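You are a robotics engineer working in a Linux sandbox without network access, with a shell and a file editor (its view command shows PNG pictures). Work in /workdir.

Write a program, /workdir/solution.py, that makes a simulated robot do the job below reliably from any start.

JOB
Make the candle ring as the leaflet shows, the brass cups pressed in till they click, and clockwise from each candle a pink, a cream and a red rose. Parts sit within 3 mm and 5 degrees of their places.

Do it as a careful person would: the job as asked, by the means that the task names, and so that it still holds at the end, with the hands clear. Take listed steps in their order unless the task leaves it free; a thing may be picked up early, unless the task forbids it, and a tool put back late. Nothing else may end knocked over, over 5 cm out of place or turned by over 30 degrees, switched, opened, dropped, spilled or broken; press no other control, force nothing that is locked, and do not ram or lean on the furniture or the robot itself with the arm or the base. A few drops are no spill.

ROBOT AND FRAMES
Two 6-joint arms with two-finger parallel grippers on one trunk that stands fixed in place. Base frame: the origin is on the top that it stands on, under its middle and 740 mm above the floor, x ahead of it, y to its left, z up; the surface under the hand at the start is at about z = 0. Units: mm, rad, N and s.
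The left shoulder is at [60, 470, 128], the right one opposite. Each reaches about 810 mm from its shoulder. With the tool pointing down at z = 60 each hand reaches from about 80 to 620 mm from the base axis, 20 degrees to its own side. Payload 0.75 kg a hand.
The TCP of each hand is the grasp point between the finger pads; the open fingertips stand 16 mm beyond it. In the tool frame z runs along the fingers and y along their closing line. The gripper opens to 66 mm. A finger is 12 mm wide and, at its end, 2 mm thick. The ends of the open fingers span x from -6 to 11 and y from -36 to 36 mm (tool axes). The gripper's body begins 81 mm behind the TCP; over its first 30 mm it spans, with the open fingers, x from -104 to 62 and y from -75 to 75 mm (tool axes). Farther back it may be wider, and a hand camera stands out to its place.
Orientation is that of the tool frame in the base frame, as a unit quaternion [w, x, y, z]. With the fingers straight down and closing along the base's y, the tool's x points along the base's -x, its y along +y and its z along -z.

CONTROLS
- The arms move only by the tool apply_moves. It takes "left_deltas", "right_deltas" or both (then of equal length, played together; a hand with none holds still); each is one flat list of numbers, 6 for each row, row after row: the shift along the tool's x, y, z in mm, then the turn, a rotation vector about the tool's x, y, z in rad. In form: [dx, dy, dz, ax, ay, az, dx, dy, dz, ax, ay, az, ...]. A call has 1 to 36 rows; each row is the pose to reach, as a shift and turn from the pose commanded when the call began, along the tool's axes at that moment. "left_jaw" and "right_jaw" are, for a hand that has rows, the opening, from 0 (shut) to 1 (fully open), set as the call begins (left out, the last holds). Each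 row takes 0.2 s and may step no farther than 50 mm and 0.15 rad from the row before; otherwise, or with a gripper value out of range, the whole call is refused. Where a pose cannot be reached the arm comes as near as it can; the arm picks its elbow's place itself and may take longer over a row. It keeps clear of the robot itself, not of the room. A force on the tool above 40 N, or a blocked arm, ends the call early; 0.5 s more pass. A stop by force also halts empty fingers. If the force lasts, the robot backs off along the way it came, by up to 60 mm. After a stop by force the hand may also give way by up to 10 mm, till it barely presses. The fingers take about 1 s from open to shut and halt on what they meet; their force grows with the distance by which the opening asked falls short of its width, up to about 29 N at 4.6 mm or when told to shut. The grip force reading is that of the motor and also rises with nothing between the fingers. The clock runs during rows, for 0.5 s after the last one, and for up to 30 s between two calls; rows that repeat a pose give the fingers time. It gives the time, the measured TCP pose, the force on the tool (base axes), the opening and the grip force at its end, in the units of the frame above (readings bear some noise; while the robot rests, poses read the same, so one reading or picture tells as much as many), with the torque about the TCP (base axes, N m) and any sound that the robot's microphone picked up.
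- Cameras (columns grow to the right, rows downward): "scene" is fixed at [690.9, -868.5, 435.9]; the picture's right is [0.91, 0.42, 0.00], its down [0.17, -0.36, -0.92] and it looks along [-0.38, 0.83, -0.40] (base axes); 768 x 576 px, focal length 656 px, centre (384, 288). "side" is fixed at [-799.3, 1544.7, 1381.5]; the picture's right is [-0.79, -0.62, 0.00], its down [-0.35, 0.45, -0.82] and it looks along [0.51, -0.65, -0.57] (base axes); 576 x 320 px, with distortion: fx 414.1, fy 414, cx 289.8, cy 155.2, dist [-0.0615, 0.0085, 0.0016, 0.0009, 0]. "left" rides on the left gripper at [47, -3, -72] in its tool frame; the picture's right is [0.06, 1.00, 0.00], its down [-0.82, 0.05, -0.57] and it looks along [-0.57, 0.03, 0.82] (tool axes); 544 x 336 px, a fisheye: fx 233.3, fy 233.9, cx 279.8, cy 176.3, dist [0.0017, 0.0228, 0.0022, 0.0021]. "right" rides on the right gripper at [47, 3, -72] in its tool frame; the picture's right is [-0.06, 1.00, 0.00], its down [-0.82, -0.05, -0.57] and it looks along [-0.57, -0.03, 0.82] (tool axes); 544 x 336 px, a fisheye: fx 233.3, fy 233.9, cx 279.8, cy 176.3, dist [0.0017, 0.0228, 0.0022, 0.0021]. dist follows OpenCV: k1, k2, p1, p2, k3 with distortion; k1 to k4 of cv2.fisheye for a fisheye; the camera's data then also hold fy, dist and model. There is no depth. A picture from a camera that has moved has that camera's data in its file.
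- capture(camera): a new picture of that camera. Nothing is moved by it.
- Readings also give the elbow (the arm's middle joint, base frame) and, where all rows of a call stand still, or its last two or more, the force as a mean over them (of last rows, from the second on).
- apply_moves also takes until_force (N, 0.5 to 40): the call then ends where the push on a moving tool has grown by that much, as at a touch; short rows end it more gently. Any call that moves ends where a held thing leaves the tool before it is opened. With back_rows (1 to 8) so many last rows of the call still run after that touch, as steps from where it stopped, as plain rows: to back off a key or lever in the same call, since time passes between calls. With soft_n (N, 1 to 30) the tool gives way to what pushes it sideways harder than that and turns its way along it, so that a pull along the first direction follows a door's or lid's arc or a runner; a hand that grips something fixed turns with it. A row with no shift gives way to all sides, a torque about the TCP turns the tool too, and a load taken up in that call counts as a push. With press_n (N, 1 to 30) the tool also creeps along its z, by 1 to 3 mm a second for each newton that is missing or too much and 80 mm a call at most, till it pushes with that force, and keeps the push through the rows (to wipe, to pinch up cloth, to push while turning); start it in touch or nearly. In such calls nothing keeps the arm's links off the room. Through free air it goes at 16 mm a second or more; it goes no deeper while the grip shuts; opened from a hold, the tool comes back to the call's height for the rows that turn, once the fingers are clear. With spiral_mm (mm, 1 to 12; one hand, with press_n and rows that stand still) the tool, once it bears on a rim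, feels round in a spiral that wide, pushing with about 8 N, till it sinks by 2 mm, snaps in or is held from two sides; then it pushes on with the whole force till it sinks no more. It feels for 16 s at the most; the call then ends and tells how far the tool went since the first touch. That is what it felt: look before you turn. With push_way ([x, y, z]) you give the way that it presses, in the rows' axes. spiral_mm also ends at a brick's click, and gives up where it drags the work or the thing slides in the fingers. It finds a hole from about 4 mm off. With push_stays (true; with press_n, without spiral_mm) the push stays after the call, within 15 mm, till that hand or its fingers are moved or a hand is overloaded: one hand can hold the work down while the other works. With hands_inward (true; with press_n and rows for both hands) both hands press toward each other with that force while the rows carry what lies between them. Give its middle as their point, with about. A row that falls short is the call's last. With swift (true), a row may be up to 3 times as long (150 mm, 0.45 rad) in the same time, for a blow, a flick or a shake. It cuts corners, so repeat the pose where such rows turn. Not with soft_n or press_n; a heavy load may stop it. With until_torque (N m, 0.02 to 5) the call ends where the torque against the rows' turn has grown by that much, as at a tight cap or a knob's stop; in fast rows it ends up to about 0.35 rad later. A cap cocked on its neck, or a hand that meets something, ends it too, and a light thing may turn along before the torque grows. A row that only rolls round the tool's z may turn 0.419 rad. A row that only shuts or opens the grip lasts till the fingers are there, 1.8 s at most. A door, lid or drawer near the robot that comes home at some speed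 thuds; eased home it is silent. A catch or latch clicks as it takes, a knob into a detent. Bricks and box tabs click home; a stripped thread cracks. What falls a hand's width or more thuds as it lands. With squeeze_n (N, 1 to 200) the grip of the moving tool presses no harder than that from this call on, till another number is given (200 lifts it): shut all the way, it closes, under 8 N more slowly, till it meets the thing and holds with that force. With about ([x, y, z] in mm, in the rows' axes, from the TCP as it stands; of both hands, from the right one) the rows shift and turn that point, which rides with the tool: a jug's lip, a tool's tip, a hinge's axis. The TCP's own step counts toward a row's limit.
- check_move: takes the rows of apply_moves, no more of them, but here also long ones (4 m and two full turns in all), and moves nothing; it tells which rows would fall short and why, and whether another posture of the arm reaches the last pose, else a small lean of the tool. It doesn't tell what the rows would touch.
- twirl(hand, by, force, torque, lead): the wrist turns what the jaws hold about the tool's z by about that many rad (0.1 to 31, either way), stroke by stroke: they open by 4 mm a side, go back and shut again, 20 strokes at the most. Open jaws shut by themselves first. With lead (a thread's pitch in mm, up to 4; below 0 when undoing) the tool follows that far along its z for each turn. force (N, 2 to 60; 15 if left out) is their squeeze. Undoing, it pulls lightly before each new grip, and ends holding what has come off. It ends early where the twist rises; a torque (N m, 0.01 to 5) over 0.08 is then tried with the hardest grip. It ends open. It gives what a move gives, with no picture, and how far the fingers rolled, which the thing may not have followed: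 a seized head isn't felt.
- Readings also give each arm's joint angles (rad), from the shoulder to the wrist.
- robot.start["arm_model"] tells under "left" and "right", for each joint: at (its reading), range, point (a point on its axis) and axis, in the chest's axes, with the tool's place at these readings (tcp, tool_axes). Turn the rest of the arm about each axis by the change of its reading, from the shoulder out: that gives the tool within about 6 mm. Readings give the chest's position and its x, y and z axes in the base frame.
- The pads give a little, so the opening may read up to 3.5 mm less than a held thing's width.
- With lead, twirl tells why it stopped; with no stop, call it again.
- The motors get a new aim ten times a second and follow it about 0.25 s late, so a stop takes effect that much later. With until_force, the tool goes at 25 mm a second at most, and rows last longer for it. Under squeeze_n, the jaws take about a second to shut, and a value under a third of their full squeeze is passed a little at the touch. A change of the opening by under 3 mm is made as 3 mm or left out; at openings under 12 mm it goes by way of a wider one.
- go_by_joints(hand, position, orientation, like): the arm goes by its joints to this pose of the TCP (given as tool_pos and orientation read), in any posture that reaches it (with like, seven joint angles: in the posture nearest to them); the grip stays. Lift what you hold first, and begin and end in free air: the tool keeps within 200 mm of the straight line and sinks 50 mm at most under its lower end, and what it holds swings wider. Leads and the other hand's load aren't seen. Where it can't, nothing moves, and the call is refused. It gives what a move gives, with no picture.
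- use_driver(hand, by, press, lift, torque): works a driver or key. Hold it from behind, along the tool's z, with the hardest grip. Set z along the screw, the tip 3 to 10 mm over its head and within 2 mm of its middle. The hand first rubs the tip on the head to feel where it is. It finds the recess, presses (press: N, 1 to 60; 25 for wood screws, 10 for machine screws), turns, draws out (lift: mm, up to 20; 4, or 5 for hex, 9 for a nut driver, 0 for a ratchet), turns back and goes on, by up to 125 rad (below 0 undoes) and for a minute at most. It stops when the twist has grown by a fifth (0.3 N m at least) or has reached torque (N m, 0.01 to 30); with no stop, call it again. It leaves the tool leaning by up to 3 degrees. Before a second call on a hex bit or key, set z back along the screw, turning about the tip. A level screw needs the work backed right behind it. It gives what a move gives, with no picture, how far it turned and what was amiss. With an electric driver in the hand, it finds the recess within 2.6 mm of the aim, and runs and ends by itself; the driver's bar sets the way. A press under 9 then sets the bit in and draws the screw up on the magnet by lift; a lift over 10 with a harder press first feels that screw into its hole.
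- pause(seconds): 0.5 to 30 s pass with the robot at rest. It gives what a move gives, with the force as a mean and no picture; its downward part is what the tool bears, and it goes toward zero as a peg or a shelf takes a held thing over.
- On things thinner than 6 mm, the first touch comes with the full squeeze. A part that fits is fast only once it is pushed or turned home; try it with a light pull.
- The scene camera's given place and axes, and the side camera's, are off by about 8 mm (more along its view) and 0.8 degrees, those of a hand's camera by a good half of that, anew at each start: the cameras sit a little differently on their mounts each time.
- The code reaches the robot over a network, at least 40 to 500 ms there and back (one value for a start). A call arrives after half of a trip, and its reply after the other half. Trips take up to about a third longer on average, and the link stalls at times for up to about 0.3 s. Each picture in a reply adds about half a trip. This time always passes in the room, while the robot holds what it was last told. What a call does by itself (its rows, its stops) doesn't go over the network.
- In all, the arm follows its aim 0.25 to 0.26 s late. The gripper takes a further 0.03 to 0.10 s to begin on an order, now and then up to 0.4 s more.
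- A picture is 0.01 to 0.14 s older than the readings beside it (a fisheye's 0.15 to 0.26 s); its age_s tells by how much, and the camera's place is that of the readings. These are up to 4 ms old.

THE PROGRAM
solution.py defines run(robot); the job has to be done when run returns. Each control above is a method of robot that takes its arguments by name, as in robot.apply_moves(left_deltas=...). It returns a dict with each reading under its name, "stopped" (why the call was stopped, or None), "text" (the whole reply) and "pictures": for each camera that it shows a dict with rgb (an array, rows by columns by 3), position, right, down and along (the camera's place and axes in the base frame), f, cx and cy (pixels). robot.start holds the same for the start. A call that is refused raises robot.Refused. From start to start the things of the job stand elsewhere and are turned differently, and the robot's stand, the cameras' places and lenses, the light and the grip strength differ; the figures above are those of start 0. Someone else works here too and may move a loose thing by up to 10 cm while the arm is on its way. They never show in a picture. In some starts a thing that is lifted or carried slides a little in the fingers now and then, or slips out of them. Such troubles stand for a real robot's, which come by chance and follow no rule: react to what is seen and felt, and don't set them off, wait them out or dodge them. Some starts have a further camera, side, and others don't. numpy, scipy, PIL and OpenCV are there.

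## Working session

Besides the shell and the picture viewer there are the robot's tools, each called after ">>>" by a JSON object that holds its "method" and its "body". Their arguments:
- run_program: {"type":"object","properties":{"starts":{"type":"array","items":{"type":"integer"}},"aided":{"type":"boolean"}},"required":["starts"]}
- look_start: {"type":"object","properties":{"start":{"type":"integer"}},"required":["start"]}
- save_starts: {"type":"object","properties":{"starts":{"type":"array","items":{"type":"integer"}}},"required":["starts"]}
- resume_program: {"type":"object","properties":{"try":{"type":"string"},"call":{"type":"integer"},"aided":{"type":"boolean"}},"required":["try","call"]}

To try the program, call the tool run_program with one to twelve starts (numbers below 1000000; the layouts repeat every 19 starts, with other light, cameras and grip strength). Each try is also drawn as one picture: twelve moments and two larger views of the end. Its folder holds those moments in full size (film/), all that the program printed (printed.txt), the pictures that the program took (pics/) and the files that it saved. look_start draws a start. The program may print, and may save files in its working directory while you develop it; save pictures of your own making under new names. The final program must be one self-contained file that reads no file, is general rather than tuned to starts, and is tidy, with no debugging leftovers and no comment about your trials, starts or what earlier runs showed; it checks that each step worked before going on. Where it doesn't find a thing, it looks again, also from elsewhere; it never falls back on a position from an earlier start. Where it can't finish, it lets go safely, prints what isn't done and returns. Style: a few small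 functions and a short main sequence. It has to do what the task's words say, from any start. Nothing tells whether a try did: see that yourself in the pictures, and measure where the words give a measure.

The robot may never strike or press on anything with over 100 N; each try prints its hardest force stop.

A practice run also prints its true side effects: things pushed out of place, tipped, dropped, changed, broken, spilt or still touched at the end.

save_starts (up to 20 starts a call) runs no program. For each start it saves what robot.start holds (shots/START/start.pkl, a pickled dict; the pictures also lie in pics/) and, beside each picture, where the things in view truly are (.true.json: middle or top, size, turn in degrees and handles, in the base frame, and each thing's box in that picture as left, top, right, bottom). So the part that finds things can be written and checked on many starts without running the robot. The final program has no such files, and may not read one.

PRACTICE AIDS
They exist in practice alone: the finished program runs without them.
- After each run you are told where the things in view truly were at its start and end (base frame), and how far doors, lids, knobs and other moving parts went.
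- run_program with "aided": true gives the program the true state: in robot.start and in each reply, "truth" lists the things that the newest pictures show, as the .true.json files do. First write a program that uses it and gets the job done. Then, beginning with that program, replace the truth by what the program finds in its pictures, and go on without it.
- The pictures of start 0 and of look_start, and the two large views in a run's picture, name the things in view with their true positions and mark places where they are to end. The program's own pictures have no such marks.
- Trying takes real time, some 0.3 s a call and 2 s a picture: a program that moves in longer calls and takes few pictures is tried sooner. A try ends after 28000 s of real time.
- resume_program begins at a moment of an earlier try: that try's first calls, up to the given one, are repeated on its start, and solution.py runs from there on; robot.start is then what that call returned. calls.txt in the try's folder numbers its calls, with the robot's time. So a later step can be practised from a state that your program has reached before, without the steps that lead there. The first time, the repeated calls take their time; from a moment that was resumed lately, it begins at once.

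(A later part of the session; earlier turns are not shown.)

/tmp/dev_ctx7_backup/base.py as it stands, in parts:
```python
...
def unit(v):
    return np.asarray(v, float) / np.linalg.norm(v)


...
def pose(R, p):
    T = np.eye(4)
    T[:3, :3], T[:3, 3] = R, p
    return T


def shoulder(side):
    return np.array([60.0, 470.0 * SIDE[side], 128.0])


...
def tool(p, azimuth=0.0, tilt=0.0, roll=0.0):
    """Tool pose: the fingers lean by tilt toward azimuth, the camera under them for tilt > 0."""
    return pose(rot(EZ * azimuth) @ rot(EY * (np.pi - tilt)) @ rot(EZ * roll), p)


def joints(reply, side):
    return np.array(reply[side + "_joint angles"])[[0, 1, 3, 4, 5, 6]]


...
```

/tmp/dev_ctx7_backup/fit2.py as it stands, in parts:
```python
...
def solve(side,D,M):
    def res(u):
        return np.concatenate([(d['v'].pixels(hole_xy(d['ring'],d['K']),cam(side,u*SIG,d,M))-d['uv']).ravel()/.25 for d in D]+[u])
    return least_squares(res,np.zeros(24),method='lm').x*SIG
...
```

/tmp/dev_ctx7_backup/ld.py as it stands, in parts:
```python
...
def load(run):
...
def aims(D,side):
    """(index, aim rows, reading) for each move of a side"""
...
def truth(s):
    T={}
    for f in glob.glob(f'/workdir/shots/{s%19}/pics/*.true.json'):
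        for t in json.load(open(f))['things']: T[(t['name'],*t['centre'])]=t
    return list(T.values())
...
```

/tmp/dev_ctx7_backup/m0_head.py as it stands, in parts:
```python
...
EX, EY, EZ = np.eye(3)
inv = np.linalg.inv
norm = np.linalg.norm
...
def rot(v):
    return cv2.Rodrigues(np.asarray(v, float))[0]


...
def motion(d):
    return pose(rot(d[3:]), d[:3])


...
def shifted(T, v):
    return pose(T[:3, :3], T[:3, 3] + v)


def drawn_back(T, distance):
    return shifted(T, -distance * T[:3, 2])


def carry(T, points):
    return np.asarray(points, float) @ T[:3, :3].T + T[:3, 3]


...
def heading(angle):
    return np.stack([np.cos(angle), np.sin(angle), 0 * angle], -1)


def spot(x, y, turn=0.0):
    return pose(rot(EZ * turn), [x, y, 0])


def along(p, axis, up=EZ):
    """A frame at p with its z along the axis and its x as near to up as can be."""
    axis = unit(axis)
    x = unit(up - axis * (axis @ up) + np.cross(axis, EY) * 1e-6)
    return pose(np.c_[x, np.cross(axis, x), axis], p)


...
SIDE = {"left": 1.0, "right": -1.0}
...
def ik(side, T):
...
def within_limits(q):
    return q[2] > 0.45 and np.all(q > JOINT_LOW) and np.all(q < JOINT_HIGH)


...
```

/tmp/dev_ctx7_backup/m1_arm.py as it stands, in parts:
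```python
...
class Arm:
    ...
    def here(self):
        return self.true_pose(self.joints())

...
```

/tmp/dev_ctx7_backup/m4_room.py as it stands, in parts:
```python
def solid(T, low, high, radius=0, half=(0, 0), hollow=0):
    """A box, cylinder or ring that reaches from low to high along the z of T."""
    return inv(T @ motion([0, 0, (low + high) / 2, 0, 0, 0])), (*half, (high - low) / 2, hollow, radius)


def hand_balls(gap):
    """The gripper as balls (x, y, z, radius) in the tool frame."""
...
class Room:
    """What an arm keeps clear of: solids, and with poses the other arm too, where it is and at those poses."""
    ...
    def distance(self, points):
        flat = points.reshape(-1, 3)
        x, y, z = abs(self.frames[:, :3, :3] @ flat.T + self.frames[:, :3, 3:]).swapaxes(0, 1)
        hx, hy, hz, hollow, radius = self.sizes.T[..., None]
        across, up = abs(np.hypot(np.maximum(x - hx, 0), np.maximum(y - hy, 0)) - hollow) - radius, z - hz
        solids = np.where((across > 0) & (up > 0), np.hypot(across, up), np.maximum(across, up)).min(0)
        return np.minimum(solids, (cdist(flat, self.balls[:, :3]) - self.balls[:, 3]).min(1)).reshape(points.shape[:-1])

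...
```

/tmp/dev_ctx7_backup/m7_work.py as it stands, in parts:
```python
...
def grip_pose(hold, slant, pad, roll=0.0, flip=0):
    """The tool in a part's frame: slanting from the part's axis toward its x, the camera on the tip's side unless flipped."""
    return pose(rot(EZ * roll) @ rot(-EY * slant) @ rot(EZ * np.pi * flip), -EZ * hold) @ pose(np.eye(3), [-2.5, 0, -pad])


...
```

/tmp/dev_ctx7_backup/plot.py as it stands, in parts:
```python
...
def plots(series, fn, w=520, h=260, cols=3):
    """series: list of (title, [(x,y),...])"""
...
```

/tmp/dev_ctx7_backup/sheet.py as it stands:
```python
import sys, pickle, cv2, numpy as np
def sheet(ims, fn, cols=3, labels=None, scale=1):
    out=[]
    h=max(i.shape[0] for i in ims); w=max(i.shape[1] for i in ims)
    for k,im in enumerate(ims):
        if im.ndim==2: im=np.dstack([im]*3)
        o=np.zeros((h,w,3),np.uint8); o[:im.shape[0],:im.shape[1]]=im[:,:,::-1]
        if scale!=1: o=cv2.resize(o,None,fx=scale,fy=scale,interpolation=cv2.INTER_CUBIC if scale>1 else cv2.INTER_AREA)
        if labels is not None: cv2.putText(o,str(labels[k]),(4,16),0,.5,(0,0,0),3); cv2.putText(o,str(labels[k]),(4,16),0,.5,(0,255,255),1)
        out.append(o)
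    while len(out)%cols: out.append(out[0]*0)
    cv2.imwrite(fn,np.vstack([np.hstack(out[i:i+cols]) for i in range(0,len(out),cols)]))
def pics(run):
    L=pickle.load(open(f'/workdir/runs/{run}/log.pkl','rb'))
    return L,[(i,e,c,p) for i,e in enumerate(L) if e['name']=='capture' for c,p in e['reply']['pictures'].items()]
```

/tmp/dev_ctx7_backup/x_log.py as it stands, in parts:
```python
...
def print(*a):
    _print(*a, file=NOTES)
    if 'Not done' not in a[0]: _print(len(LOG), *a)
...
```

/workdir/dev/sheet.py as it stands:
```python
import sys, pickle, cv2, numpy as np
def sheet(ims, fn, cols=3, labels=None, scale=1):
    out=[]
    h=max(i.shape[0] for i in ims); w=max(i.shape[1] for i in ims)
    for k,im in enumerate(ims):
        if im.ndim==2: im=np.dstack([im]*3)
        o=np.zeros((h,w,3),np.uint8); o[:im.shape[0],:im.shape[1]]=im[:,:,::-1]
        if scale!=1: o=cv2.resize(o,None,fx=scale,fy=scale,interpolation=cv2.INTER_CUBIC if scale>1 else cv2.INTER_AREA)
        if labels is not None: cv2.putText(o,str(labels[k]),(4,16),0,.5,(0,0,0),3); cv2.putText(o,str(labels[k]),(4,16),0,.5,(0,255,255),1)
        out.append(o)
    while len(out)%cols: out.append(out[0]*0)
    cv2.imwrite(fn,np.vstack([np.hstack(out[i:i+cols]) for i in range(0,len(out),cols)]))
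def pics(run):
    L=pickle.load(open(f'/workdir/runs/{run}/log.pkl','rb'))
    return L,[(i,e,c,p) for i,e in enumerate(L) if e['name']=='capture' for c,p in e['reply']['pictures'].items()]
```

View /workdir/v/a.png

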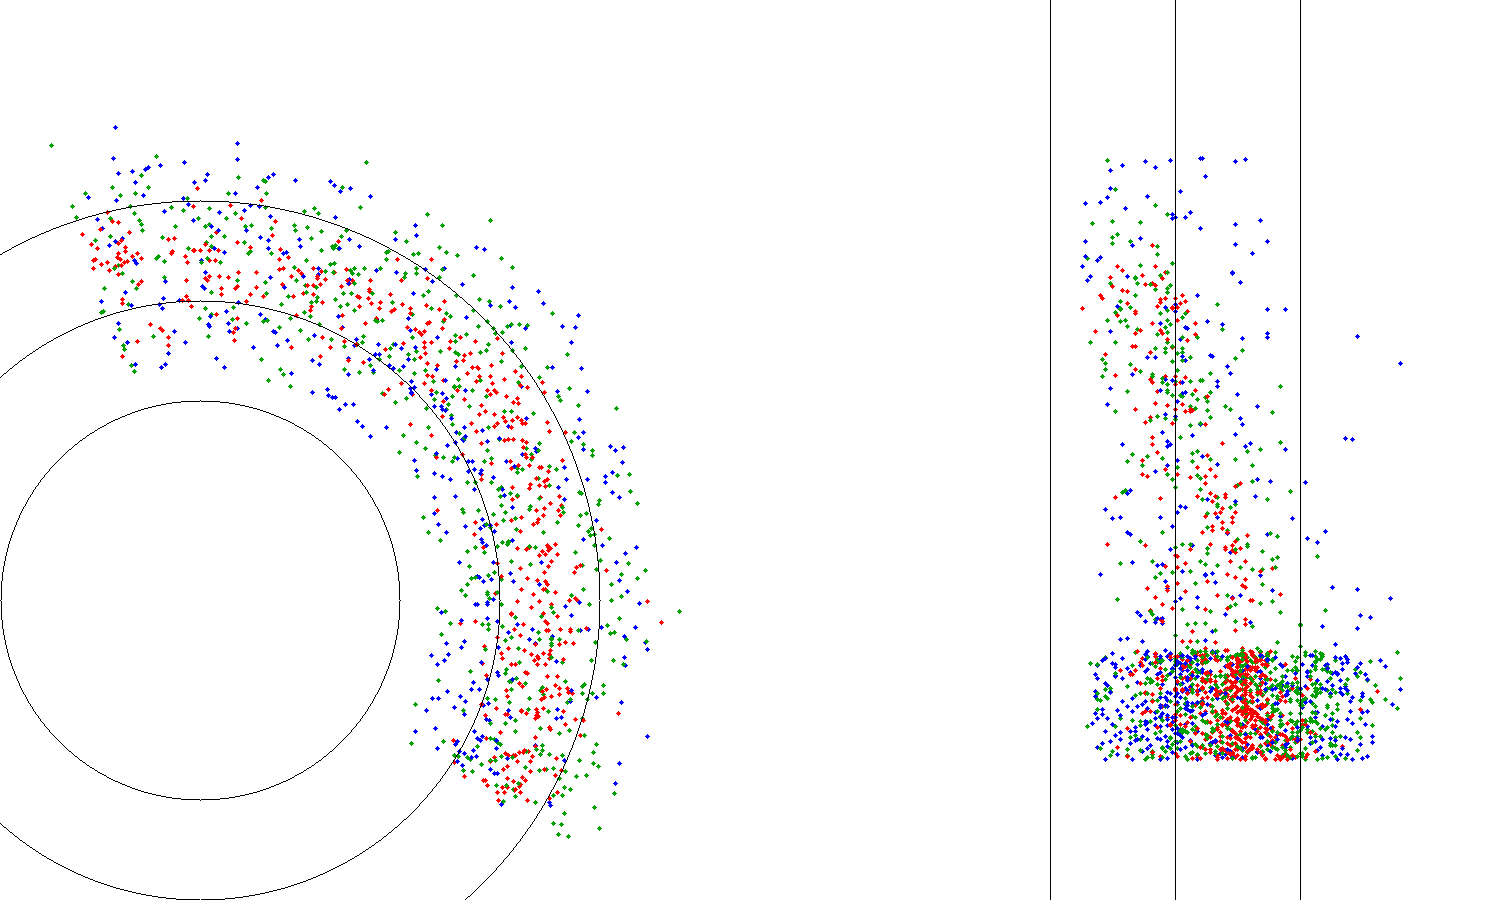

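```bash
cd /workdir/dev; cat > q4.py <<'E'
from ld import *
B,FREE=pickle.load(open('bound.pkl','rb'))
def bpose(b):
    side,trunk,A,T,s,_=b; return shifted(T,unit((A-T)[:3,3])*s)
S=np.array([shifted(bpose(b),-shoulder(b[0])*[1,1,0]) for b in B if not b[1]])
R,P=S[:,:3,:3],S[:,:3,3]
def dist(x,K,M):
    H=x[:4*K].reshape(K,4); C=x[4*K:].reshape(M,4)
    X=np.einsum('nij,kj->nki',R,H[:,:3])+P[:,None]
    return (norm(X[:,:,None]-C[None,None,:,:3],axis=-1)-H[None,:,None,3]-C[None,None,:,3]).reshape(len(S),-1)
rng=np.random.default_rng(0)
for K,M in [(4,1),(8,1),(8,2),(12,2)]:
  best=None
  for t in range(4):
    H=np.array([[0,37,-40,40],[0,-37,-40,40],[-60,0,-110,40],[40,0,-80,30],[0,40,0,15],[0,-40,0,15],[0,50,-90,30],[0,-50,-90,30],[0,0,-150,40],[0,0,-200,40],[0,0,0,20],[0,0,-50,20]],float)[:K]+rng.normal(size=(K,4))*6
    C=np.array([[0,0,40,100],[0,0,130,60]],float)[:M]
    x=x0=np.r_[H.ravel(),C.ravel()]
    for soft in (8,3,1,.2):
        def f(x):
            d=dist(x,K,M); m=d.min(1); return np.r_[m-soft*np.log(np.exp(-(d-m[:,None])/soft).sum(1)),(x-x0)*.02]
        x=least_squares(f,x,loss='soft_l1',max_nfev=30).x
    d=dist(x,K,M); e=d.min(1)
    if best is None or abs(e).mean()<best[0]: best=abs(e).mean(),x,e,np.bincount(d.argmin(1),minlength=K*M).reshape(K,M)
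  print(K,M,best[0],np.percentile(best[2],[0,1,10,50,90,99,100])); print(np.c_[best[1][:4*K].reshape(K,4),best[3]].round(1)); print(best[1][4*K:].reshape(M,4).round(1))
E
time python q4.py
```

```text
4 1 6.242270656516065 [-24.76 -17.22  -9.22  -0.01  10.4   24.73  38.53]
[[   1.4   31.     9.2   24.9  277. ]
 [  -1.7  -31.9  -64.5   59.   886. ]
 [-135.7   29.1 -135.2    3.1   21. ]
 [  -1.8   28.9  -80.6   64.5  724. ]]
[[ 2.9 -0.3 40.8 98.7]]
8 1 4.716063112621718 [-31.03 -17.46  -8.11   0.01   6.66  13.19  32.99]
[[  -0.3   37.   -49.9   38.2  341. ]
 [  -1.   -35.6  -62.5   43.7  419. ]
 [ -97.8    0.2 -156.4   36.    39. ]
 [ 108.1    8.8  -89.1  -30.6  112. ]
 [   2.    32.5   13.1   13.5  188. ]
 [   0.3  -32.7   -0.3   20.   203. ]
 [  -1.5   38.3  -82.6   47.6  362. ]
 [  -3.   -44.2  -87.7   43.5  244. ]]
[[  2.7  -0.1  44.6 106.6]]
8 2 4.538782790963798 [-28.28 -17.67  -8.    -0.     6.42  13.05  32.79]
[[  -0.8   36.5  -52.8   43.5  375.    13. ]
 [  -0.3  -35.5  -62.    46.8  371.    40. ]
 [ -83.5    5.3 -157.3   48.9   43.     1. ]
 [  97.1    9.1  -90.8  -18.1  109.    11. ]
 [   2.1   31.5   11.9   18.6  191.     8. ]
 [   0.6  -32.    -0.3   24.2  181.    18. ]
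 [  -0.3   43.9  -83.7   46.5  265.    32. ]
 [  -2.7  -44.5  -87.8   46.7  228.    22. ]]
[[  5.4  -0.9  45.1 100.8]
 [-16.9  26.3  59.4  75. ]]
12 2 4.237020021573833 [-29.62 -18.62  -7.12   0.09   5.83  11.93  34.61]
[[  -0.7   37.7  -50.1   47.   283.    50. ]
 [  -1.   -36.4  -62.    51.9  361.    71. ]
 [ -92.1    2.2 -155.5   46.9   34.     4. ]
 [ 107.1   19.   -86.8  -24.8   56.    25. ]
 [   2.1   31.7   10.5   25.2  167.    31. ]
 [   1.2  -32.8    2.    29.   160.    38. ]
 [  -1.5   39.8  -83.7   55.8  272.    84. ]
 [   2.5  -56.4  -89.4   40.6  158.    41. ]
 [ -23.3   -6.8 -149.    71.4    5.     2. ]
 [ 111.1  -26.6  -86.5  -30.6   51.    15. ]
 [   1.     3.3   -3.    13.     0.     0. ]
 [   4.1   -4.3  -51.8   20.6    0.     0. ]]
[[ 10.3  -0.1  47.9  90.8]
 [-15.4   0.3  51.5  94.9]]
real	3m2.430s
user	4m43.292s
sys	0m13.101s
```

```bash
cd /workdir/dev; cat > q5.py <<'E'
from ld import *
import re
P=[p for f in sorted(glob.glob('/workdir/runs/023*/probe.pkl')) for p in pickle.load(open(f,'rb'))]
D=pickle.load(open('/workdir/runs/021_start2/log.pkl','rb')); print([ (j['at'],j['range']) for j in D['start']['arm_model']['left']['joints']] if 'joints' in D['start']['arm_model']['left'] else D['start']['arm_model']['left'])
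bad=[];ok=[]
for side,trunk,Ts,t in P:
    q=ik(side,shifted(Ts[0],EZ*60)); m=re.search(r'\(row (\d+): ([^;]*);',t)
    (bad if m and 'joint 6' in m[2] else ok).append(np.r_[q,int(m[1]) if m else 0,SIDE[side]])
bad,ok=np.array(bad),np.array(ok); print(ik('left',tool([290,400,270])))
print(np.histogram(bad[:,5],np.arange(-3,3.1,.4))[0]); print(np.histogram(ok[:,5],np.arange(-3,3.1,.4))[0]); print(bad[:15])
E
python q5.py
```

```text
{'at': [0.88087, 0.1672, 0.0, 1.28648, 0.0014, 1.70205, 0.8786], 'range': [[-3.05433, 3.05433], [-1.81514, 1.22173], [0.0, 0.0], [0.03491, 3.10669], [-3.05433, 3.05433], [-1.8326, 2.19911], [-3.05433, 3.05433]], 'point': [[60.0, 470.0, -48.0], [60.0, 470.0, 0.0], [60.0, 470.0, 0.0], [129.2, 386.2, 285.9], [255.6, 233.0, 309.3], [318.8, 156.4, 321.0], [317.7, 157.5, 216.3]], 'axis': [[0.0, 0.0, -1.0], [0.7713, 0.6365, 0.0], [0.0, 0.0, 0.0], [0.7713, 0.6365, 0.0], [-0.6322, 0.766, -0.1169], [0.7714, 0.6364, -0.0014], [0.0101, -0.01, 0.9999]], 'slides': [False, False, False, False, False, False, False], 'tcp': [316.9, 158.4, 121.3], 'tool_axes': [[-1.0, 0.0015, 0.0093], [0.0016, 0.9999, 0.01], [-0.0093, 0.01, -0.9999]]}
[ 0.3  -0.38  1.82 -0.    1.71  0.3 ]
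[136 115  76  47  14   9   3   0   0   0   0   0   4   7  18]
[ 53 191 175 178 174 166 171 178 211 161 169 202 262 306 158]
[[ 0.69 -0.24  2.36  0.01  1.04 -2.55  9.    1.  ]
 [ 1.44  0.19  2.23 -1.98  0.45 -2.71  6.   -1.  ]
 [ 1.48  0.01  2.18  0.38  1.2  -2.19  9.    1.  ]
 [ 1.06  0.21  2.07 -0.53  1.69 -2.8   8.   -1.  ]
 [ 0.84 -0.26  2.38 -0.34  1.07 -2.45  9.   -1.  ]
 [ 0.66 -0.25  2.74 -1.19  1.01 -3.1   7.    1.  ]
 [ 1.78 -0.1   2.2   0.03  1.1  -2.65  7.   -1.  ]
 [ 1.48 -0.3   2.15  0.19  1.2  -2.2   8.    1.  ]
 [ 1.54 -0.21  2.41  0.46  1.05 -2.06  9.    1.  ]
 [ 1.23  0.1   1.94  0.16  1.13 -2.01  9.   -1.  ]
 [-0.85  0.27  2.06  0.47  1.64  2.72  8.    1.  ]
 [ 0.95  0.6   1.44  0.74  1.61 -2.47  9.   -1.  ]
 [ 1.35  0.05  2.1   0.29  1.26 -2.42  8.    1.  ]
 [ 1.01 -0.37  2.52 -0.    0.79 -2.18  9.    1.  ]
 [ 1.31  0.99  0.51  0.01  1.92 -2.46  8.   -1.  ]]
```

```bash
cd /workdir/dev; cat > q6.py <<'E'
from ld import *
B,FREE=pickle.load(open('bound.pkl','rb'))
def bpose(b):
    side,trunk,A,T,s,_=b; return shifted(T,unit((A-T)[:3,3])*s)
Bs=[b for b in B if not b[1]]
S=np.array([shifted(bpose(b),-shoulder(b[0])*[1,1,0]) for b in Bs])
R,P=S[:,:3,:3],S[:,:3,3]; az=np.arctan2(P[:,1],P[:,0]); r=np.hypot(P[:,0],P[:,1])
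RL=np.array([rot(-EZ*a)@m for a,m in zip(az,R)]).reshape(-1,9)
def loo(F,l):
    K=np.exp(-cdist(F,F)/l)+1e-4*np.eye(len(F)); Ki=inv(K); return (Ki@(r-r.mean()))/np.diag(Ki)
for name,F in [('no az',np.c_[RL,P[:,2]/100]),('az',np.c_[RL,P[:,2]/100,az*.3]),('az1',np.c_[RL,P[:,2]/100,az])]:
    e=loo(F,6); print(name,abs(e).mean(),np.percentile(e,[1,10,50,90,99]))
e=loo(np.c_[RL,P[:,2]/100],6); n=np.arange(len(e))
plots([('az',[(az,e,0)]),('index',[(n,e,0)]),('z',[(P[:,2],e,0)])],'/workdir/v/a.png',w=700,h=400,cols=2)
E
python q6.py
```

```text
no az 5.100668652554554 [-19.73  -8.33   0.42   7.48  16.24]
az 5.063719683353217 [-20.52  -8.     0.37   7.09  18.9 ]
az1 4.756810359518354 [-20.6   -7.22   0.23   6.79  19.81]
```

View /workdir/v/a.png

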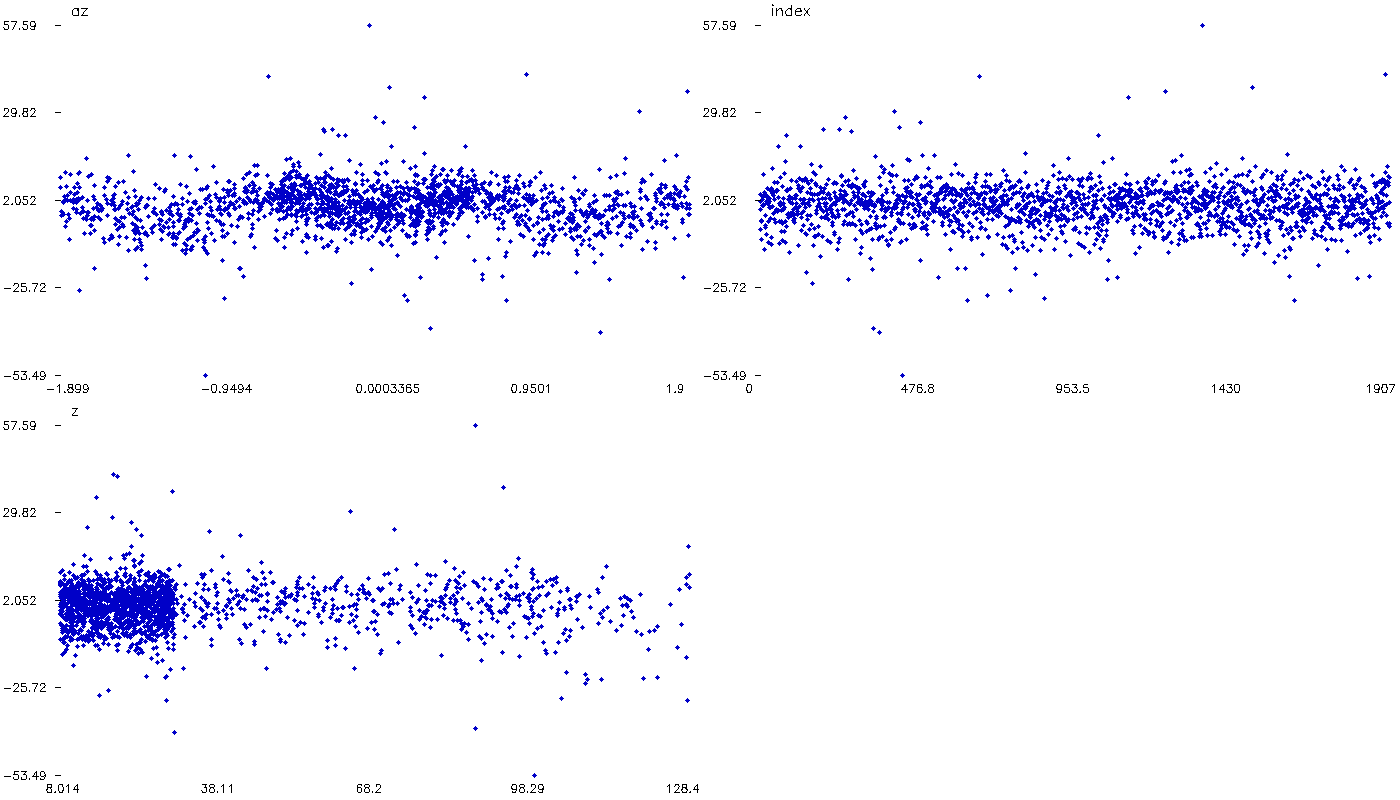

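```bash
cd /workdir/dev; cat > q7.py <<'E'
from ld import *
B,FREE=pickle.load(open('bound.pkl','rb'))
def bpose(b):
    side,trunk,A,T,s,_=b; return shifted(T,unit((A-T)[:3,3])*s)
Bs=[b for b in B if not b[1]]
S=np.array([shifted(bpose(b),-shoulder(b[0])*[1,1,0]) for b in Bs])
R,P=S[:,:3,:3],S[:,:3,3]; N=len(S)
def model(x,K,M,soft,mode):
    H=x[:4*K].reshape(K,4); C=x[4*K:].reshape(M,4)
    sg=np.array([[1,1,1],[1,-1,1]])
    X=np.einsum('nij,skj->nski',R,H[None,:,:3]*sg[:,None])+P[:,None,None]   # n s k 3
    if mode=='box':   # half x, half y, top, radius
        A=np.stack([abs(X[...,0,None])-C[:,0],abs(X[...,1,None])-C[:,1],X[...,2,None]-C[:,2]],-1); V=np.maximum(A,1e-6)
        L=norm(V,axis=-1); U=V/L[...,None]; G=U*np.sign(X)[...,None,:]**[1,1,0]; GC=-U
    else:
        V=np.stack([X[...,0],abs(X[...,1]),X[...,2]],-1)[...,None,:]-C[:,:3]; L=norm(V,axis=-1); U=V/L[...,None]; G=U*np.sign(X)[...,None,:]**[0,1,0]; GC=-U
    d=L-H[:,3,None]-C[:,3]; m=d.min((1,2,3)); w=np.exp(-(d-m[:,None,None,None])/soft); Z=w.sum((1,2,3)); w/=Z[:,None,None,None]
    JH=np.concatenate([np.einsum('nskm,nskmi,nij,sj->nkj',w,G,R,sg,optimize=True),-w.sum((1,3))[...,None]],-1)
    JC=np.concatenate([np.einsum('nskm,nskmi->nmi',w,GC),-w.sum((1,2))[...,None]],-1)
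    return m-soft*np.log(Z),np.c_[JH.reshape(N,-1),JC.reshape(N,-1)],w
rng=np.random.default_rng(0)
H0=np.array([[0,37,-50,40],[0,35,10,15],[0,45,-90,40],[-80,5,-130,40],[50,5,-85,20],[0,35,-20,25],[20,60,-70,20],[-20,60,-70,20],[10,50,10,5],[-10,50,10,5]],float)
for mode,K,M in [('box',5,1),('box',6,2),('box',10,2),('sph',6,3),('sph',8,6)]:
  best=None
  for t in range(6):
    H=H0[:K]+rng.normal(size=(K,4))*8
    C=np.array([[60,60,50,35],[30,30,130,35]],float)[:M] if mode=='box' else np.array([[40,0,40,60],[0,40,40,60],[30,30,40,60],[-40,40,40,60],[0,0,120,55],[50,50,10,40]],float)[:M]+rng.normal(size=(M,4))*8
    x=x0=np.r_[H.ravel(),C.ravel()]
    for soft in (8,4,2,1,.3):
        for it in range(12):
            e,J,w=model(x,K,M,soft,mode); W=1/(1+(e/4)**2)
            x=x-np.linalg.solve((J.T*W)@J+np.eye(len(x))*.3,(J.T*W)@e+.003*(x-x0))
    if best is None or abs(e).mean()<best[0]: best=abs(e).mean(),x,e,w.sum((0,1))
  print(mode,K,M,best[0],np.percentile(best[2],[0,1,10,50,90,99,100])); print(np.c_[best[1][:4*K].reshape(K,4),best[3].round()].round(1)); print(best[1][4*K:].reshape(M,4).round(1))
E
time OMP_NUM_THREADS=1 python q7.py
```

```text
box 5 1 4.103992604219166 [-31.56 -17.4   -7.09  -0.02   5.75  11.32  27.05]
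[[  -0.3   37.   -58.    65.7  774. ]
 [   1.3   32.9    3.7   42.9  435. ]
 [  -1.5   48.8  -87.9   63.8  494. ]
 [-124.3   33.9 -118.1   16.4   47. ]
 [  93.1   16.9  -87.7    2.8  158. ]]
[[25.1 19.4 57.5 54. ]]
box 6 2 3.263515051739476 [-24.63 -14.74  -5.93  -0.13   4.54  10.12  20.9 ]
[[  21.6   55.6  -46.7   31.4  266.   109. ]
 [   1.8   31.5    1.7   37.3  348.   128. ]
 [  -1.3   49.1  -90.5   55.3  346.   175. ]
 [-117.6   26.1 -112.5   17.4   44.     4. ]
 [  84.    16.2  -83.6    4.7  139.    44. ]
 [ -19.3   51.9  -43.7   33.9  236.    70. ]]
[[50.3 32.8 64.7 34.4]
 [19.  61.8 73.  21.5]]
box 10 2 2.7442285339745958 [-29.1  -15.9   -3.58  -0.11   3.99  12.67  20.74]
[[  24.6   57.   -46.7   29.6  299.    56. ]
 [  -3.9   33.5   11.7   28.5  131.    46. ]
 [ -17.5   76.7  -86.7   29.   166.    41. ]
 [-105.4   23.4 -125.3   29.4   46.    36. ]
 [  83.5   19.8  -87.6    4.2  154.     0. ]
 [   2.1   55.5  -30.9   28.6   58.    54. ]
 [  15.5   74.7  -89.5   29.   227.    48. ]
 [ -23.2   55.5  -38.    28.6  246.    50. ]
 [   7.7   36.1   10.2   28.8  203.    48. ]
 [ -10.7   46.7   -2.6    1.7    0.     0. ]]
[[ 42.8  29.3  64.1  41.1]
 [-74.7 256.5 172.6  48.4]]
sph 6 3 2.4105951462866053 [-23.63 -11.79  -3.47   0.     3.52   8.82  21.27]
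[[ -20.    52.3  -41.4   27.1  153.    50.    99. ]
 [   2.5   32.2    3.9   33.   214.    83.   120. ]
 [  -2.1   46.8  -88.    53.   277.   134.   136. ]
 [-114.3  -28.  -105.3   11.8   30.     5.    13. ]
 [  82.6   14.9  -81.7    1.2   97.    46.    33. ]
 [  19.6   52.1  -44.7   29.4  209.    92.   116. ]]
[[ 50.6  26.8  59.8  41.8]
 [-17.9  41.8  61.4  51.2]
 [ 44.3  37.8  58.4  40.4]]
sph 8 6 2.056423021128636 [-17.78 -11.12  -2.89   0.01   3.     6.4   23.58]
[[  20.7   52.6  -45.5   20.7  128.    66.   118.    85.     0.    16. ]
 [   2.4   32.5    4.    24.8   79.    48.    74.    85.     0.   141. ]
 [  14.    66.4  -90.6   21.4   47.    23.    43.    55.     5.     6. ]
 [-104.    21.9 -110.9   16.8   14.     6.    13.     5.     8.    14. ]
 [  72.4   12.3  -82.9    2.9   44.    22.    52.    53.     7.    16. ]
 [ -18.9   51.9  -42.6   20.5   99.    55.    95.    51.     0.     8. ]
 [  21.1   92.7  -71.9   -4.4   39.    18.    43.    32.     0.     2. ]
 [ -14.6   67.7  -84.6   23.6   56.    29.    69.    38.     2.     0. ]]
[[ 73.4  23.6  68.5  26.7]
 [ 44.8  53.5  62.1  33.4]
 [ 64.4  43.5  67.2  29.8]
 [-18.   44.1  60.8  57. ]
 [-13.6 -56.7 125.   78.8]
 [ 42.4  27.4  47.3  54.4]]
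real	0m22.066s
user	0m21.707s
sys	0m0.352s
```

```bash
cd /workdir/dev; grep -v " check " ../runs/021_start9/printed.txt | awk '$1>=2217 && $1<=2330 || $1>=2723 && $1<=3160' | cut -c1-330 | grep -v "ring 2\|plate" | head -40; cat > q8.py <<'E'
from ld import *
D=load('021_start9'); L=D['log']
for i,e in enumerate(L):
    if e['reply'].get('stopped'):
        print(i,e['reply']['text'][:700]); a=D['arm']['left']; a.link.last=e['reply']; T=a.here(); print(T, a.joints())
        A=[x for x in aims(D,'left') if x[0]==i][0]; print([r[:3,3] for r in A[1]])
        vs=[v for k,v in D['V'].items() if k<i][-2:]
        cv2.imwrite(f'/workdir/v/s{i}.png',np.hstack([v.rgb[...,::-1] for v in vs]))
        print([ (t['name'],t['centre']) for t in [x['reply']['truth'] for x in L[:i] if x['reply'].get('truth')][-1] if norm(np.array(t['centre'][:2])-[205,435])<130])
E
python q8.py
```

```text
2217 loose pink rose [136. 147.  24.] 1.55; pink rose [159. 275.  22.] 1.49; pink rose [375. 428.  19.] 1.49; cream rose [205. 435.  20.] 1.24; cream rose [399. 138.  24.] 1.21; candle [ 431. -206.   61.] 1.06; candle [ 431. -275.   61.] 0.96; candle [ 431. -342.   61.] 0.91;
2217 == cream rose 6 t=2531 cpu=138 wall=1960 [358.6   -2.71  -0.01]
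2217   ease [-3.  -1.5  0.  -2. ] [-3.  -1.5  0.  -2. ]
2250   pick left [204.59 434.81  20.47] room 2.2 gap 48 shown [0.53 0.63] change [-2.68 -2.23 -2.4  -0.04  0.05 -0.01]
2325 STOP cream rose 6 stopped in row 5 (left hand): the force on the tool passed its limit at 47 N (the readings are from after the stop); the commanded pose is now the measured one
2723     offset [0.62 0.81] [ 1.26  0.99 -2.89] [-0.01 -0.02]
2723 == cream rose 10 t=2984 cpu=166 wall=2279 [358.58  -2.78  -0.  ]
2723   ease [-3.  -1.5  0.  -2. ] [  -inf   -inf -14.33 -10.88]
2934   pick left [200.11 434.18  22.51] room -1.5 gap 48 shown [0.62 0.51] change [-1.06 -0.37 -1.03  0.    0.05 -0.01]
3150    settle [-7.31  1.17 -7.28  0.49  2.79 -0.83]
3151 STOP cream rose 10 stopped in row 3 (left hand): the force on the tool passed its limit at 40 N (the readings are from after the stop); the commanded pose is now the measured one
2324 time: 2591.3
left_tool_pos: [215.2, 422.4, 33.5]
left_orientation: [-0.339, 0.667, 0.628, -0.212]
left_ft_force: [2.3, -1.1, 4.5]
left_moment: [-0.1, -0.36, -0.03]
left_finger_gap: 47.9
left_finger_force: 0.1
left_joint angles: [0.278, 0.225, 0.0, 2.258, 0.016, 1.48, -1.363]
left_elbow: [180.0, 435.9, 407.1]
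right_tool_pos: [287.4, -400.0, 268.5]
right_orientation: [0.005, 0.01, 1.0, 0.003]
right_ft_force: [0.1, -0.1, 0.0]
right_moment: [-0.01, 0.04, -0.02]
right_finger_gap: 66.1
right_finger_force: 0.0
right_joint angles: [0.297, -0.398, 0.0, 1.833, 0.002, 1.698, 0.314]
right_elbow: [2.0, -488.1, 428.1]
left joints allow a turn about the tool's z of: [1.571, -4.363]
chest position: [0.1, -0
[[  0.13   0.72  -0.69 216.66]
 [  0.98   0.01   0.2  423.53]
 [  0.15  -0.7   -0.7   29.68]
 [  0.     0.     0.     1.  ]] [ 0.28  0.23  2.26  0.02  1.48 -1.36]
[array([218.31, 421.81,  38.77]), array([212.33, 423.36,  32.89]), array([206.35, 424.9 ,  27.02]), array([206.35, 424.9 ,  27.02]), array([210.3 , 424.65,  30.09])]
[('rose head', [202.0, 453.0, 22.0])]
3150 time: 3084.2
left_tool_pos: [234.7, 416.7, 48.2]
left_orientation: [-0.443, 0.659, 0.556, -0.246]
left_ft_force: [1.0, -2.2, 3.6]
left_moment: [-0.36, -0.87, -0.13]
left_finger_gap: 52.6
left_finger_force: 0.0
left_joint angles: [0.33, 0.398, 0.0, 2.077, -0.031, 1.728, -1.4]
left_elbow: [222.0, 414.1, 381.0]
right_tool_pos: [286.8, -399.3, 268.2]
right_orientation: [0.005, 0.01, 1.0, 0.003]
right_ft_force: [0.7, 0.2, -0.1]
right_moment: [-0.01, 0.02, 0.0]
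right_finger_gap: 65.7
right_finger_force: 0.0
right_joint angles: [0.3, -0.4, 0.0, 1.836, 0.003, 1.695, 0.319]
right_elbow: [0.9, -487.9, 428.1]
left joints allow a turn about the tool's z of: [1.571, -4.363]
chest position: [0.1, -0.1, 12
[[  0.27   0.54  -0.8  235.35]
 [  0.95   0.01   0.33 417.78]
 [  0.18  -0.84  -0.51  43.74]
 [  0.     0.     0.     1.  ]] [ 0.33  0.4   2.08 -0.03  1.73 -1.4 ]
[array([219.85, 416.92,  39.82]), array([219.85, 416.92,  39.82]), array([229.81, 415.89,  45.01])]
[('rose head', [197.0, 453.0, 21.0])]
```

```bash
cd /workdir/dev; cat > bodymodel.py <<'E'
_H=np.array([[20.7,52.6,-45.5,20.7],[2.4,32.5,4.,24.8],[14.,66.4,-90.6,21.4],[-104.,21.9,-110.9,16.8],[72.4,12.3,-82.9,2.9],[-18.9,51.9,-42.6,20.5],[21.1,92.7,-71.9,-4.4],[-14.6,67.7,-84.6,23.6]])
_C=np.array([[73.4,23.6,68.5,26.7],[44.8,53.5,62.1,33.4],[64.4,43.5,67.2,29.8],[-18.,44.1,60.8,57.],[-13.6,-56.7,125.,78.8],[42.4,27.4,47.3,54.4]])
def body_margin(side,T):
    H=np.r_[_H,_H*[1,-1,1,1]]; X=carry(T,H[:,:3])-shoulder(side)*[1,1,0]; X[:,1]=abs(X[:,1])
    return (cdist(X,_C[:,:3])-H[:,3:]-_C[:,3]).min()
E
cat > q9.py <<'E'
from ld import *
exec(open('bodymodel.py').read())
side='right'
for az in (-.15,.5,1.2):
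  print('az',az)
  for slant in (.0,.3,.45,.6,.8,1.0):
    row=[]
    for flip in (0,1):
      best=(999,0)
      for roll in np.arange(48)*np.pi/24:
        for r in range(110,230,2):
            p=shoulder(side)*[1,1,0]+r*heading(np.array(az))
            T=along(p,-EZ,heading(np.array(az)))@grip_pose(13,slant,11,roll,flip)
            if body_margin(side,T)>3 and all(within_limits(ik(side,X)) for X in (T,drawn_back(T,65))): best=min(best,(r,round(roll,2))); break
      row.append(best)
    print('  slant',slant,row)
E
python q9.py
```

```text
az -0.15
  slant 0.0 [(140, np.float64(3.14)), (140, np.float64(0.0))]
  slant 0.3 [(150, np.float64(5.76)), (122, np.float64(0.0))]
  slant 0.45 [(148, np.float64(5.63)), (118, np.float64(6.15))]
  slant 0.6 [(146, np.float64(5.5)), (116, np.float64(6.15))]
  slant 0.8 [(146, np.float64(5.37)), (114, np.float64(6.15))]
  slant 1.0 [(160, np.float64(1.18)), (114, np.float64(6.15))]
az 0.5
  slant 0.0 [(134, np.float64(3.14)), (134, np.float64(0.0))]
  slant 0.3 [(148, np.float64(0.52)), (122, np.float64(0.0))]
  slant 0.45 [(146, np.float64(0.65)), (120, np.float64(0.0))]
  slant 0.6 [(144, np.float64(0.79)), (118, np.float64(0.0))]
  slant 0.8 [(146, np.float64(0.92)), (118, np.float64(0.0))]
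  slant 1.0 [(156, np.float64(1.31)), (116, np.float64(0.0))]
az 1.2
  slant 0.0 [(138, np.float64(3.01)), (138, np.float64(6.15))]
  slant 0.3 [(144, np.float64(5.76)), (118, np.float64(0.0))]
  slant 0.45 [(144, np.float64(5.63)), (112, np.float64(6.15))]
  slant 0.6 [(142, np.float64(5.5)), (110, np.float64(6.15))]
  slant 0.8 [(146, np.float64(0.92)), (110, np.float64(6.15))]
  slant 1.0 [(156, np.float64(4.97)), (110, np.float64(6.02))]
```

```bash
cd /workdir/dev; cat > q10.py <<'E'
from ld import *
out=[]
for s in range(19):
    for t in truth(s):
        for side in SIDE:
            d=np.array(t['centre'][:2])-shoulder(side)[:2]
            if norm(d)<185: out.append((round(norm(d)),s,side,t['name'],t['centre'],t.get('yaw'),t.get('tilt'),round(np.degrees(np.arctan2(d[1],d[0])))))
        if norm(t['centre'][:2])<135: out.append((round(norm(t['centre'][:2])),s,'trunk',t['name'],t['centre']))
for o in sorted(out): print(o)
E
python q10.py; ls seen | head -3; sed -n 1,40p t.py
```

```text
(104, 6, 'trunk', 'rose head', [80.0, 67.0, 22.0])
(112, 17, 'trunk', 'rose head', [78.0, -80.0, 22.0])
(121, 9, 'trunk', 'leaf collar', [115.0, -37.0, 8.0])
(121, 16, 'trunk', 'rose head', [121.0, 11.0, 22.0])
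(122, 2, 'trunk', 'rose head', [100.0, 70.0, 22.0])
(124, 13, 'trunk', 'rose head', [123.0, -12.0, 22.0])
(142, 3, 'left', 'rose head', [111.0, 338.0, 22.0], 93.0, 90, -69)
(142, 17, 'right', 'leaf collar', [201.0, -489.0, 8.0], -87.0, 0, -8)
(143, 9, 'left', 'rose head', [202.0, 453.0, 22.0], 0.0, 90, -7)
(144, 14, 'right', 'leaf collar', [127.0, -343.0, 8.0], -57.0, 0, 62)
(145, 18, 'left', 'rose head', [69.0, 325.0, 22.0], -93.0, 90, -86)
(147, 16, 'right', 'leaf collar', [82.0, -325.0, 8.0], 159.0, 0, 81)
(148, 15, 'left', 'rose head', [87.0, 324.0, 22.0], -61.0, 90, -80)
(152, 13, 'left', 'rose head', [210.0, 448.0, 22.0], 95.0, 90, -8)
(153, 8, 'left', 'rose head', [114.0, 327.0, 21.0], 69.0, 90, -69)
(153, 10, 'right', 'leaf collar', [150.0, -346.0, 8.0], -44.0, 0, 54)
(155, 12, 'right', 'leaf collar', [206.0, -418.0, 8.0], -14.0, 0, 20)
(156, 1, 'left', 'rose head', [96.0, 318.0, 22.0], -67.0, 90, -77)
(159, 7, 'left', 'rose head', [218.0, 450.0, 22.0], -74.0, 90, -7)
(159, 10, 'left', 'rose head', [103.0, 317.0, 22.0], 135.0, 90, -74)
(161, 6, 'right', 'leaf collar', [215.0, -428.0, 8.0], 91.0, 0, 15)
(161, 11, 'right', 'leaf collar', [142.0, -332.0, 8.0], 155.0, 0, 59)
(161, 15, 'right', 'leaf collar', [170.0, -353.0, 8.0], 116.0, 0, 47)
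(165, 5, 'right', 'leaf collar', [45.0, -306.0, 8.0], -72.0, 0, 95)
(170, 3, 'right', 'leaf collar', [225.0, -509.0, 8.0], -171.0, 0, -13)
(170, 10, 'right', 'leaf collar', [229.0, -486.0, 8.0], 77.0, 0, -5)
(172, 1, 'left', 'rose head', [231.0, 455.0, 22.0], -128.0, 90, -5)
(173, 16, 'left', 'rose head', [96.0, 301.0, 22.0], -173.0, 90, -78)
(178, 8, 'right', 'leaf collar', [159.0, -322.0, 8.0], -135.0, 0, 56)
(180, 15, 'left', 'rose head', [222.0, 391.0, 22.0], 79.0, 90, -26)
(180, 17, 'left', 'rose head', [185.0, 340.0, 26.0], -177.0, 97, -46)
(184, 7, 'right', 'leaf collar', [244.0, -481.0, 8.0], 23.0, 0, -3)
0.pkl
1.pkl
10.pkl
from ld import *
import time
KINDS={k.name:k for k in (CUP,COLLAR,CANDLE,RED,CREAM,PINK)}
def fake_bench(s):
    S=pickle.load(open(f'seen/{s}.pkl','rb')); b=Bench.__new__(Bench); b.random=np.random.default_rng(1)
    arms=[]
    for side in SIDE:
        a=Arm.__new__(Arm); a.side=side; a.error=S['err'][side]; a.held=None; a.mount=pose(np.eye(3),[47,0,-72])
        a.q=a.joints_for(tool([290,400*SIDE[side],270])); a.joints=(lambda a=a:a.q); a.gap=lambda:66; arms.append(a)
    arms[0].other,arms[1].other=arms[::-1]; b.arms=arms; b.ring=S['ring']; b.placed=[]; F=S['F']; leaflet=F['leaflet']
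    b.furniture=[solid(F['rack'],0,25,0,RACK[:2]), solid(F['block'], 0, BLOCK[2], 0, BLOCK[:2]), solid(spot(leaflet[0, 3] + 395, 0), 0, 900, 0, (200, 2000)),
                          solid(leaflet @ motion([-21, 0, 0, 0, .52, 0]) @ spot(50, 0), 0, 330, 0, (53, 215))]
    b.loose=[]
    for n,T,sc in S['parts']:
        if sum(p.kind.name==n for p in b.loose)<3: b.loose.append(Record(kind=KINDS[n],T=T,score=sc))
    return b
if __name__=='__main__':
  for s in map(int,sys.argv[1:]):
    b=fake_bench(s); t=time.time(); out=''
    for kind,hole in STEPS:
        plans=[plan_grasp(b,p) for p in b.loose if p.kind is kind]
        plan=max(plans,key=lambda p:p.merit)
        if plan.room<-50: out+=f' [{kind.name} NONE {[middle(p).round() for p in b.loose if p.kind is kind]}]'; b.loose.remove([p for p in b.loose if p.kind is kind][0]); continue
        a=plan.arm; part=plan.part; L=inv(plan.poses[0])@part.T; phi=np.arctan2(L[0,2],L[2,2]); b.loose.remove(part)
        tilt=np.arccos(-plan.poses[0][2,2])
        if abs(phi)>.9: L=inv(grip_pose(kind.hold,.6,kind.pads[0]))
        a.held=Record(kind=kind,T=L); pl=plan_placing(b,a,hole); a.held=None; b.placed.append((kind,hole))
        if plan.room<5 or pl.room<5 or (a.side=='left')!=('rose' in kind.name) or tilt>.75:
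            out+=f' [{kind.name} {a.side[0]} {middle(part).round().astype(int)} phi {phi:.2f} tilt {tilt:.2f} pad {plan.pad} room {plan.room:.1f}/{plan.enough}; hole {hole} {pl.room:.1f}]'
    print(s,round(time.time()-t),out,flush=True)
```

```bash
cd /workdir/dev; cat > q11.py <<'E'
from ld import *
B,FREE=pickle.load(open('bound.pkl','rb'))
def bpose(b):
    side,trunk,A,T,s,_=b; return shifted(T,unit((A-T)[:3,3])*s)
def box(x0,x1,y0,y1,z0,z1,n=4): return np.array([p for p in product(np.linspace(x0,x1,n),np.linspace(y0,y1,n),np.linspace(z0,z1,n))])
for trunk in (0,1):
  S=np.array([shifted(bpose(b),-shoulder(b[0])*[1,1,0]*(1-trunk)) for b in B if b[1]==trunk]); R,P=S[:,:3,:3],S[:,:3,3]
  H=hand_balls(66); X=np.einsum('nij,kj->nki',R,H[:,:3])+P[:,None]
  def f(x):
    d=[]
    for cx,hx,hy,r,top,m in x.reshape(-1,6):
        a=np.hypot(np.maximum(abs(X[...,0]-cx)-hx,0),np.maximum(abs(X[...,1])-hy,0))-r; u=X[...,2]-top
        d.append(np.where((a>0)&(u>0),np.hypot(a,u),np.maximum(a,u))-H[:,3]-m)
    return np.min(d,axis=(0,2))
  for x0 in ([0,5,5,70,65,45],[0,5,5,70,65,45,0,5,5,40,150,45]) if not trunk else ([0,5,5,10,300,40],[0,5,5,10,100,40]):
    r=least_squares(f,x0,loss='soft_l1',f_scale=2); print(trunk,r.x,abs(r.fun).mean(),np.percentile(r.fun,[0,1,10,50,90,99,100]))
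E
OMP_NUM_THREADS=1 python q11.py
```

```text
0 [-3.45 25.49 16.62 84.67 82.06  2.89] 3.650963823188871 [-23.51 -11.29  -5.53   0.04   5.45  16.01  40.3 ]
0 [  -3.03   25.31   16.92   91.11   85.15   -3.94  -45.69   50.98    6.42  159.33  275.42 -121.44] 3.3400840087044297 [-23.45 -12.13  -5.47   0.03   5.06   9.13  16.43]
1 [    28.95 -15509.05  -3195.48    566.76  -3188.71  15614.89] 7.549439770063659 [-23.96 -17.12  -8.55  -0.1   14.21  34.76  53.74]
1 [   -3.09    -4.62    -5.8  -1716.15  -658.94  1907.44] 5.227590871255929 [-19.67 -14.59  -8.07   0.19   6.65  26.13  46.65]
```

```bash
cd /workdir/dev; cat > q12.py <<'E'
from ld import *
import re
B,FREE=pickle.load(open('bound.pkl','rb'))
def bpose(b):
    side,trunk,A,T,s,_=b; return shifted(T,unit((A-T)[:3,3])*s)
Bs=[b for b in B if b[1]]; S=np.array([bpose(b) for b in Bs]); R,P=S[:,:3,:3],S[:,:3,3]
H=hand_balls(66); X=np.einsum('nij,kj->nki',R,H[:,:3])+P[:,None]
def f(x):
    cx,hx,hy,r,top=x
    a=np.hypot(np.maximum(abs(X[...,0]-cx)-hx,0),np.maximum(abs(X[...,1])-hy,0))-r; u=X[...,2]-top
    return (np.where((a>0)&(u>0),np.hypot(a,u),np.maximum(a,u))-H[:,3]).min(1)
for top in (40,100,160,400):
    r=least_squares(f,[0,5,5,30,top],loss='soft_l1',f_scale=2,bounds=([-50,0,0,0,0],[50,100,100,100,500])); print(r.x,abs(r.fun).mean(),np.percentile(r.fun,[0,1,10,50,90,99,100]))
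print(np.percentile(np.hypot(P[:,0],P[:,1]),[0,10,50,90,100]))
e=f([0,0,0,52,400]); print(np.percentile(e,[0,1,10,50,90,99,100]))
Fr=np.array([T for s,T in FREE if norm(T[:2,3])<210]); X=np.einsum('nij,kj->nki',Fr[:,:3,:3],H[:,:3])+Fr[:,None,:3,3]; print('free',np.percentile(f([0,0,0,52,400]),[0,1,10,50,90,99,100]))
# gap dependence from logged checks
BODY=Room([solid(spot(57,y),0,84,88,(25,17)) for y in (470,-470)])
rows=[]
for run in ['021_start%d'%s for s in (3,9,10,16,17,18,11,5)]+['020_start6','020_start7']:
    D=pickle.load(open(f'/workdir/runs/{run}/log.pkl','rb')); last=D['start']
    def rd(side):
        w,x,y,z=last[side+'_orientation']; return pose(Rotation.from_quat([x,y,z,w]).as_matrix(),last[side+'_tool_pos'])
    aim={s:rd(s) for s in SIDE}
    for e in D['log']:
        a=e['args']
        if e['name']=='go_by_joints': w,x,y,z=a['orientation']; aim[a['hand']]=pose(Rotation.from_quat([x,y,z,w]).as_matrix(),a['position'])
        for s in SIDE:
            if s+'_deltas' in a:
                Ts=[aim[s]@motion(d) for d in np.reshape(a[s+'_deltas'],(-1,6))]
                if e['name']=='apply_moves': aim[s]=Ts[-1]
                else:
                    m=re.search(r"\(row 7: the arm would meet the robot's body; short by ([\d.]+) mm and 0.0 rad",e['reply']['text'])
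                    if m and norm(Ts[6][:2,3])>250:
                        T=shifted(Ts[6],unit((Ts[5]-Ts[6])[:3,3])*float(m[1])); g=last[s+'_finger_gap']
                        rows.append([g]+[(BODY.distance(carry(T,h[:,:3]))-h[:,3]).min() for h in (hand_balls(66),hand_balls(g))])
        if 'time' in e['reply']: last=e['reply']
rows=np.array(rows)
for lo,hi in ((0,45),(45,56),(56,63),(63,70)):
    k=(rows[:,0]>lo)&(rows[:,0]<=hi)
    if k.any(): print(lo,hi,k.sum(),np.percentile(rows[k,1],[1,10,50,90,99]),np.percentile(rows[k,2],[1,10,50,90,99]))
E
OMP_NUM_THREADS=1 python q12.py
```

```text
[ 0.75  1.32  4.83 43.2  79.18] 9.087641688003357 [-23.91 -20.37 -11.94  -0.1   24.02  41.15  81.06]
[  2.13  32.95  34.12   0.   109.61] 8.98578339404185 [-25.11 -21.25 -13.46  -0.4   14.4   32.04  60.31]
[  2.11  32.93  34.13   0.   109.61] 8.986141651673575 [-25.11 -21.25 -13.43  -0.41  14.4   32.04  60.31]
[ -1.07  30.77  26.59   0.   400.  ] 14.1837955787548 [-42.   -42.   -24.    -2.99  16.85  25.74  28.66]
[ 74.   82.  104.  151.8 200. ]
[-82.92 -72.71 -51.45 -21.03  -1.43   3.68   8.34]
free [-84.01 -69.84 -49.34 -17.62   4.28  11.84  16.11]
45 56 1104 [ 1.9   3.41  6.92 10.3  11.91] [0.94 1.74 3.55 7.28 8.97]
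56 63 1038 [1.48 3.08 4.07 5.3  6.27] [0.4  1.66 2.26 3.06 4.32]
63 70 830 [-0.52  0.5   1.75  8.62  9.35] [-0.51  0.43  1.72  8.57  9.31]
```

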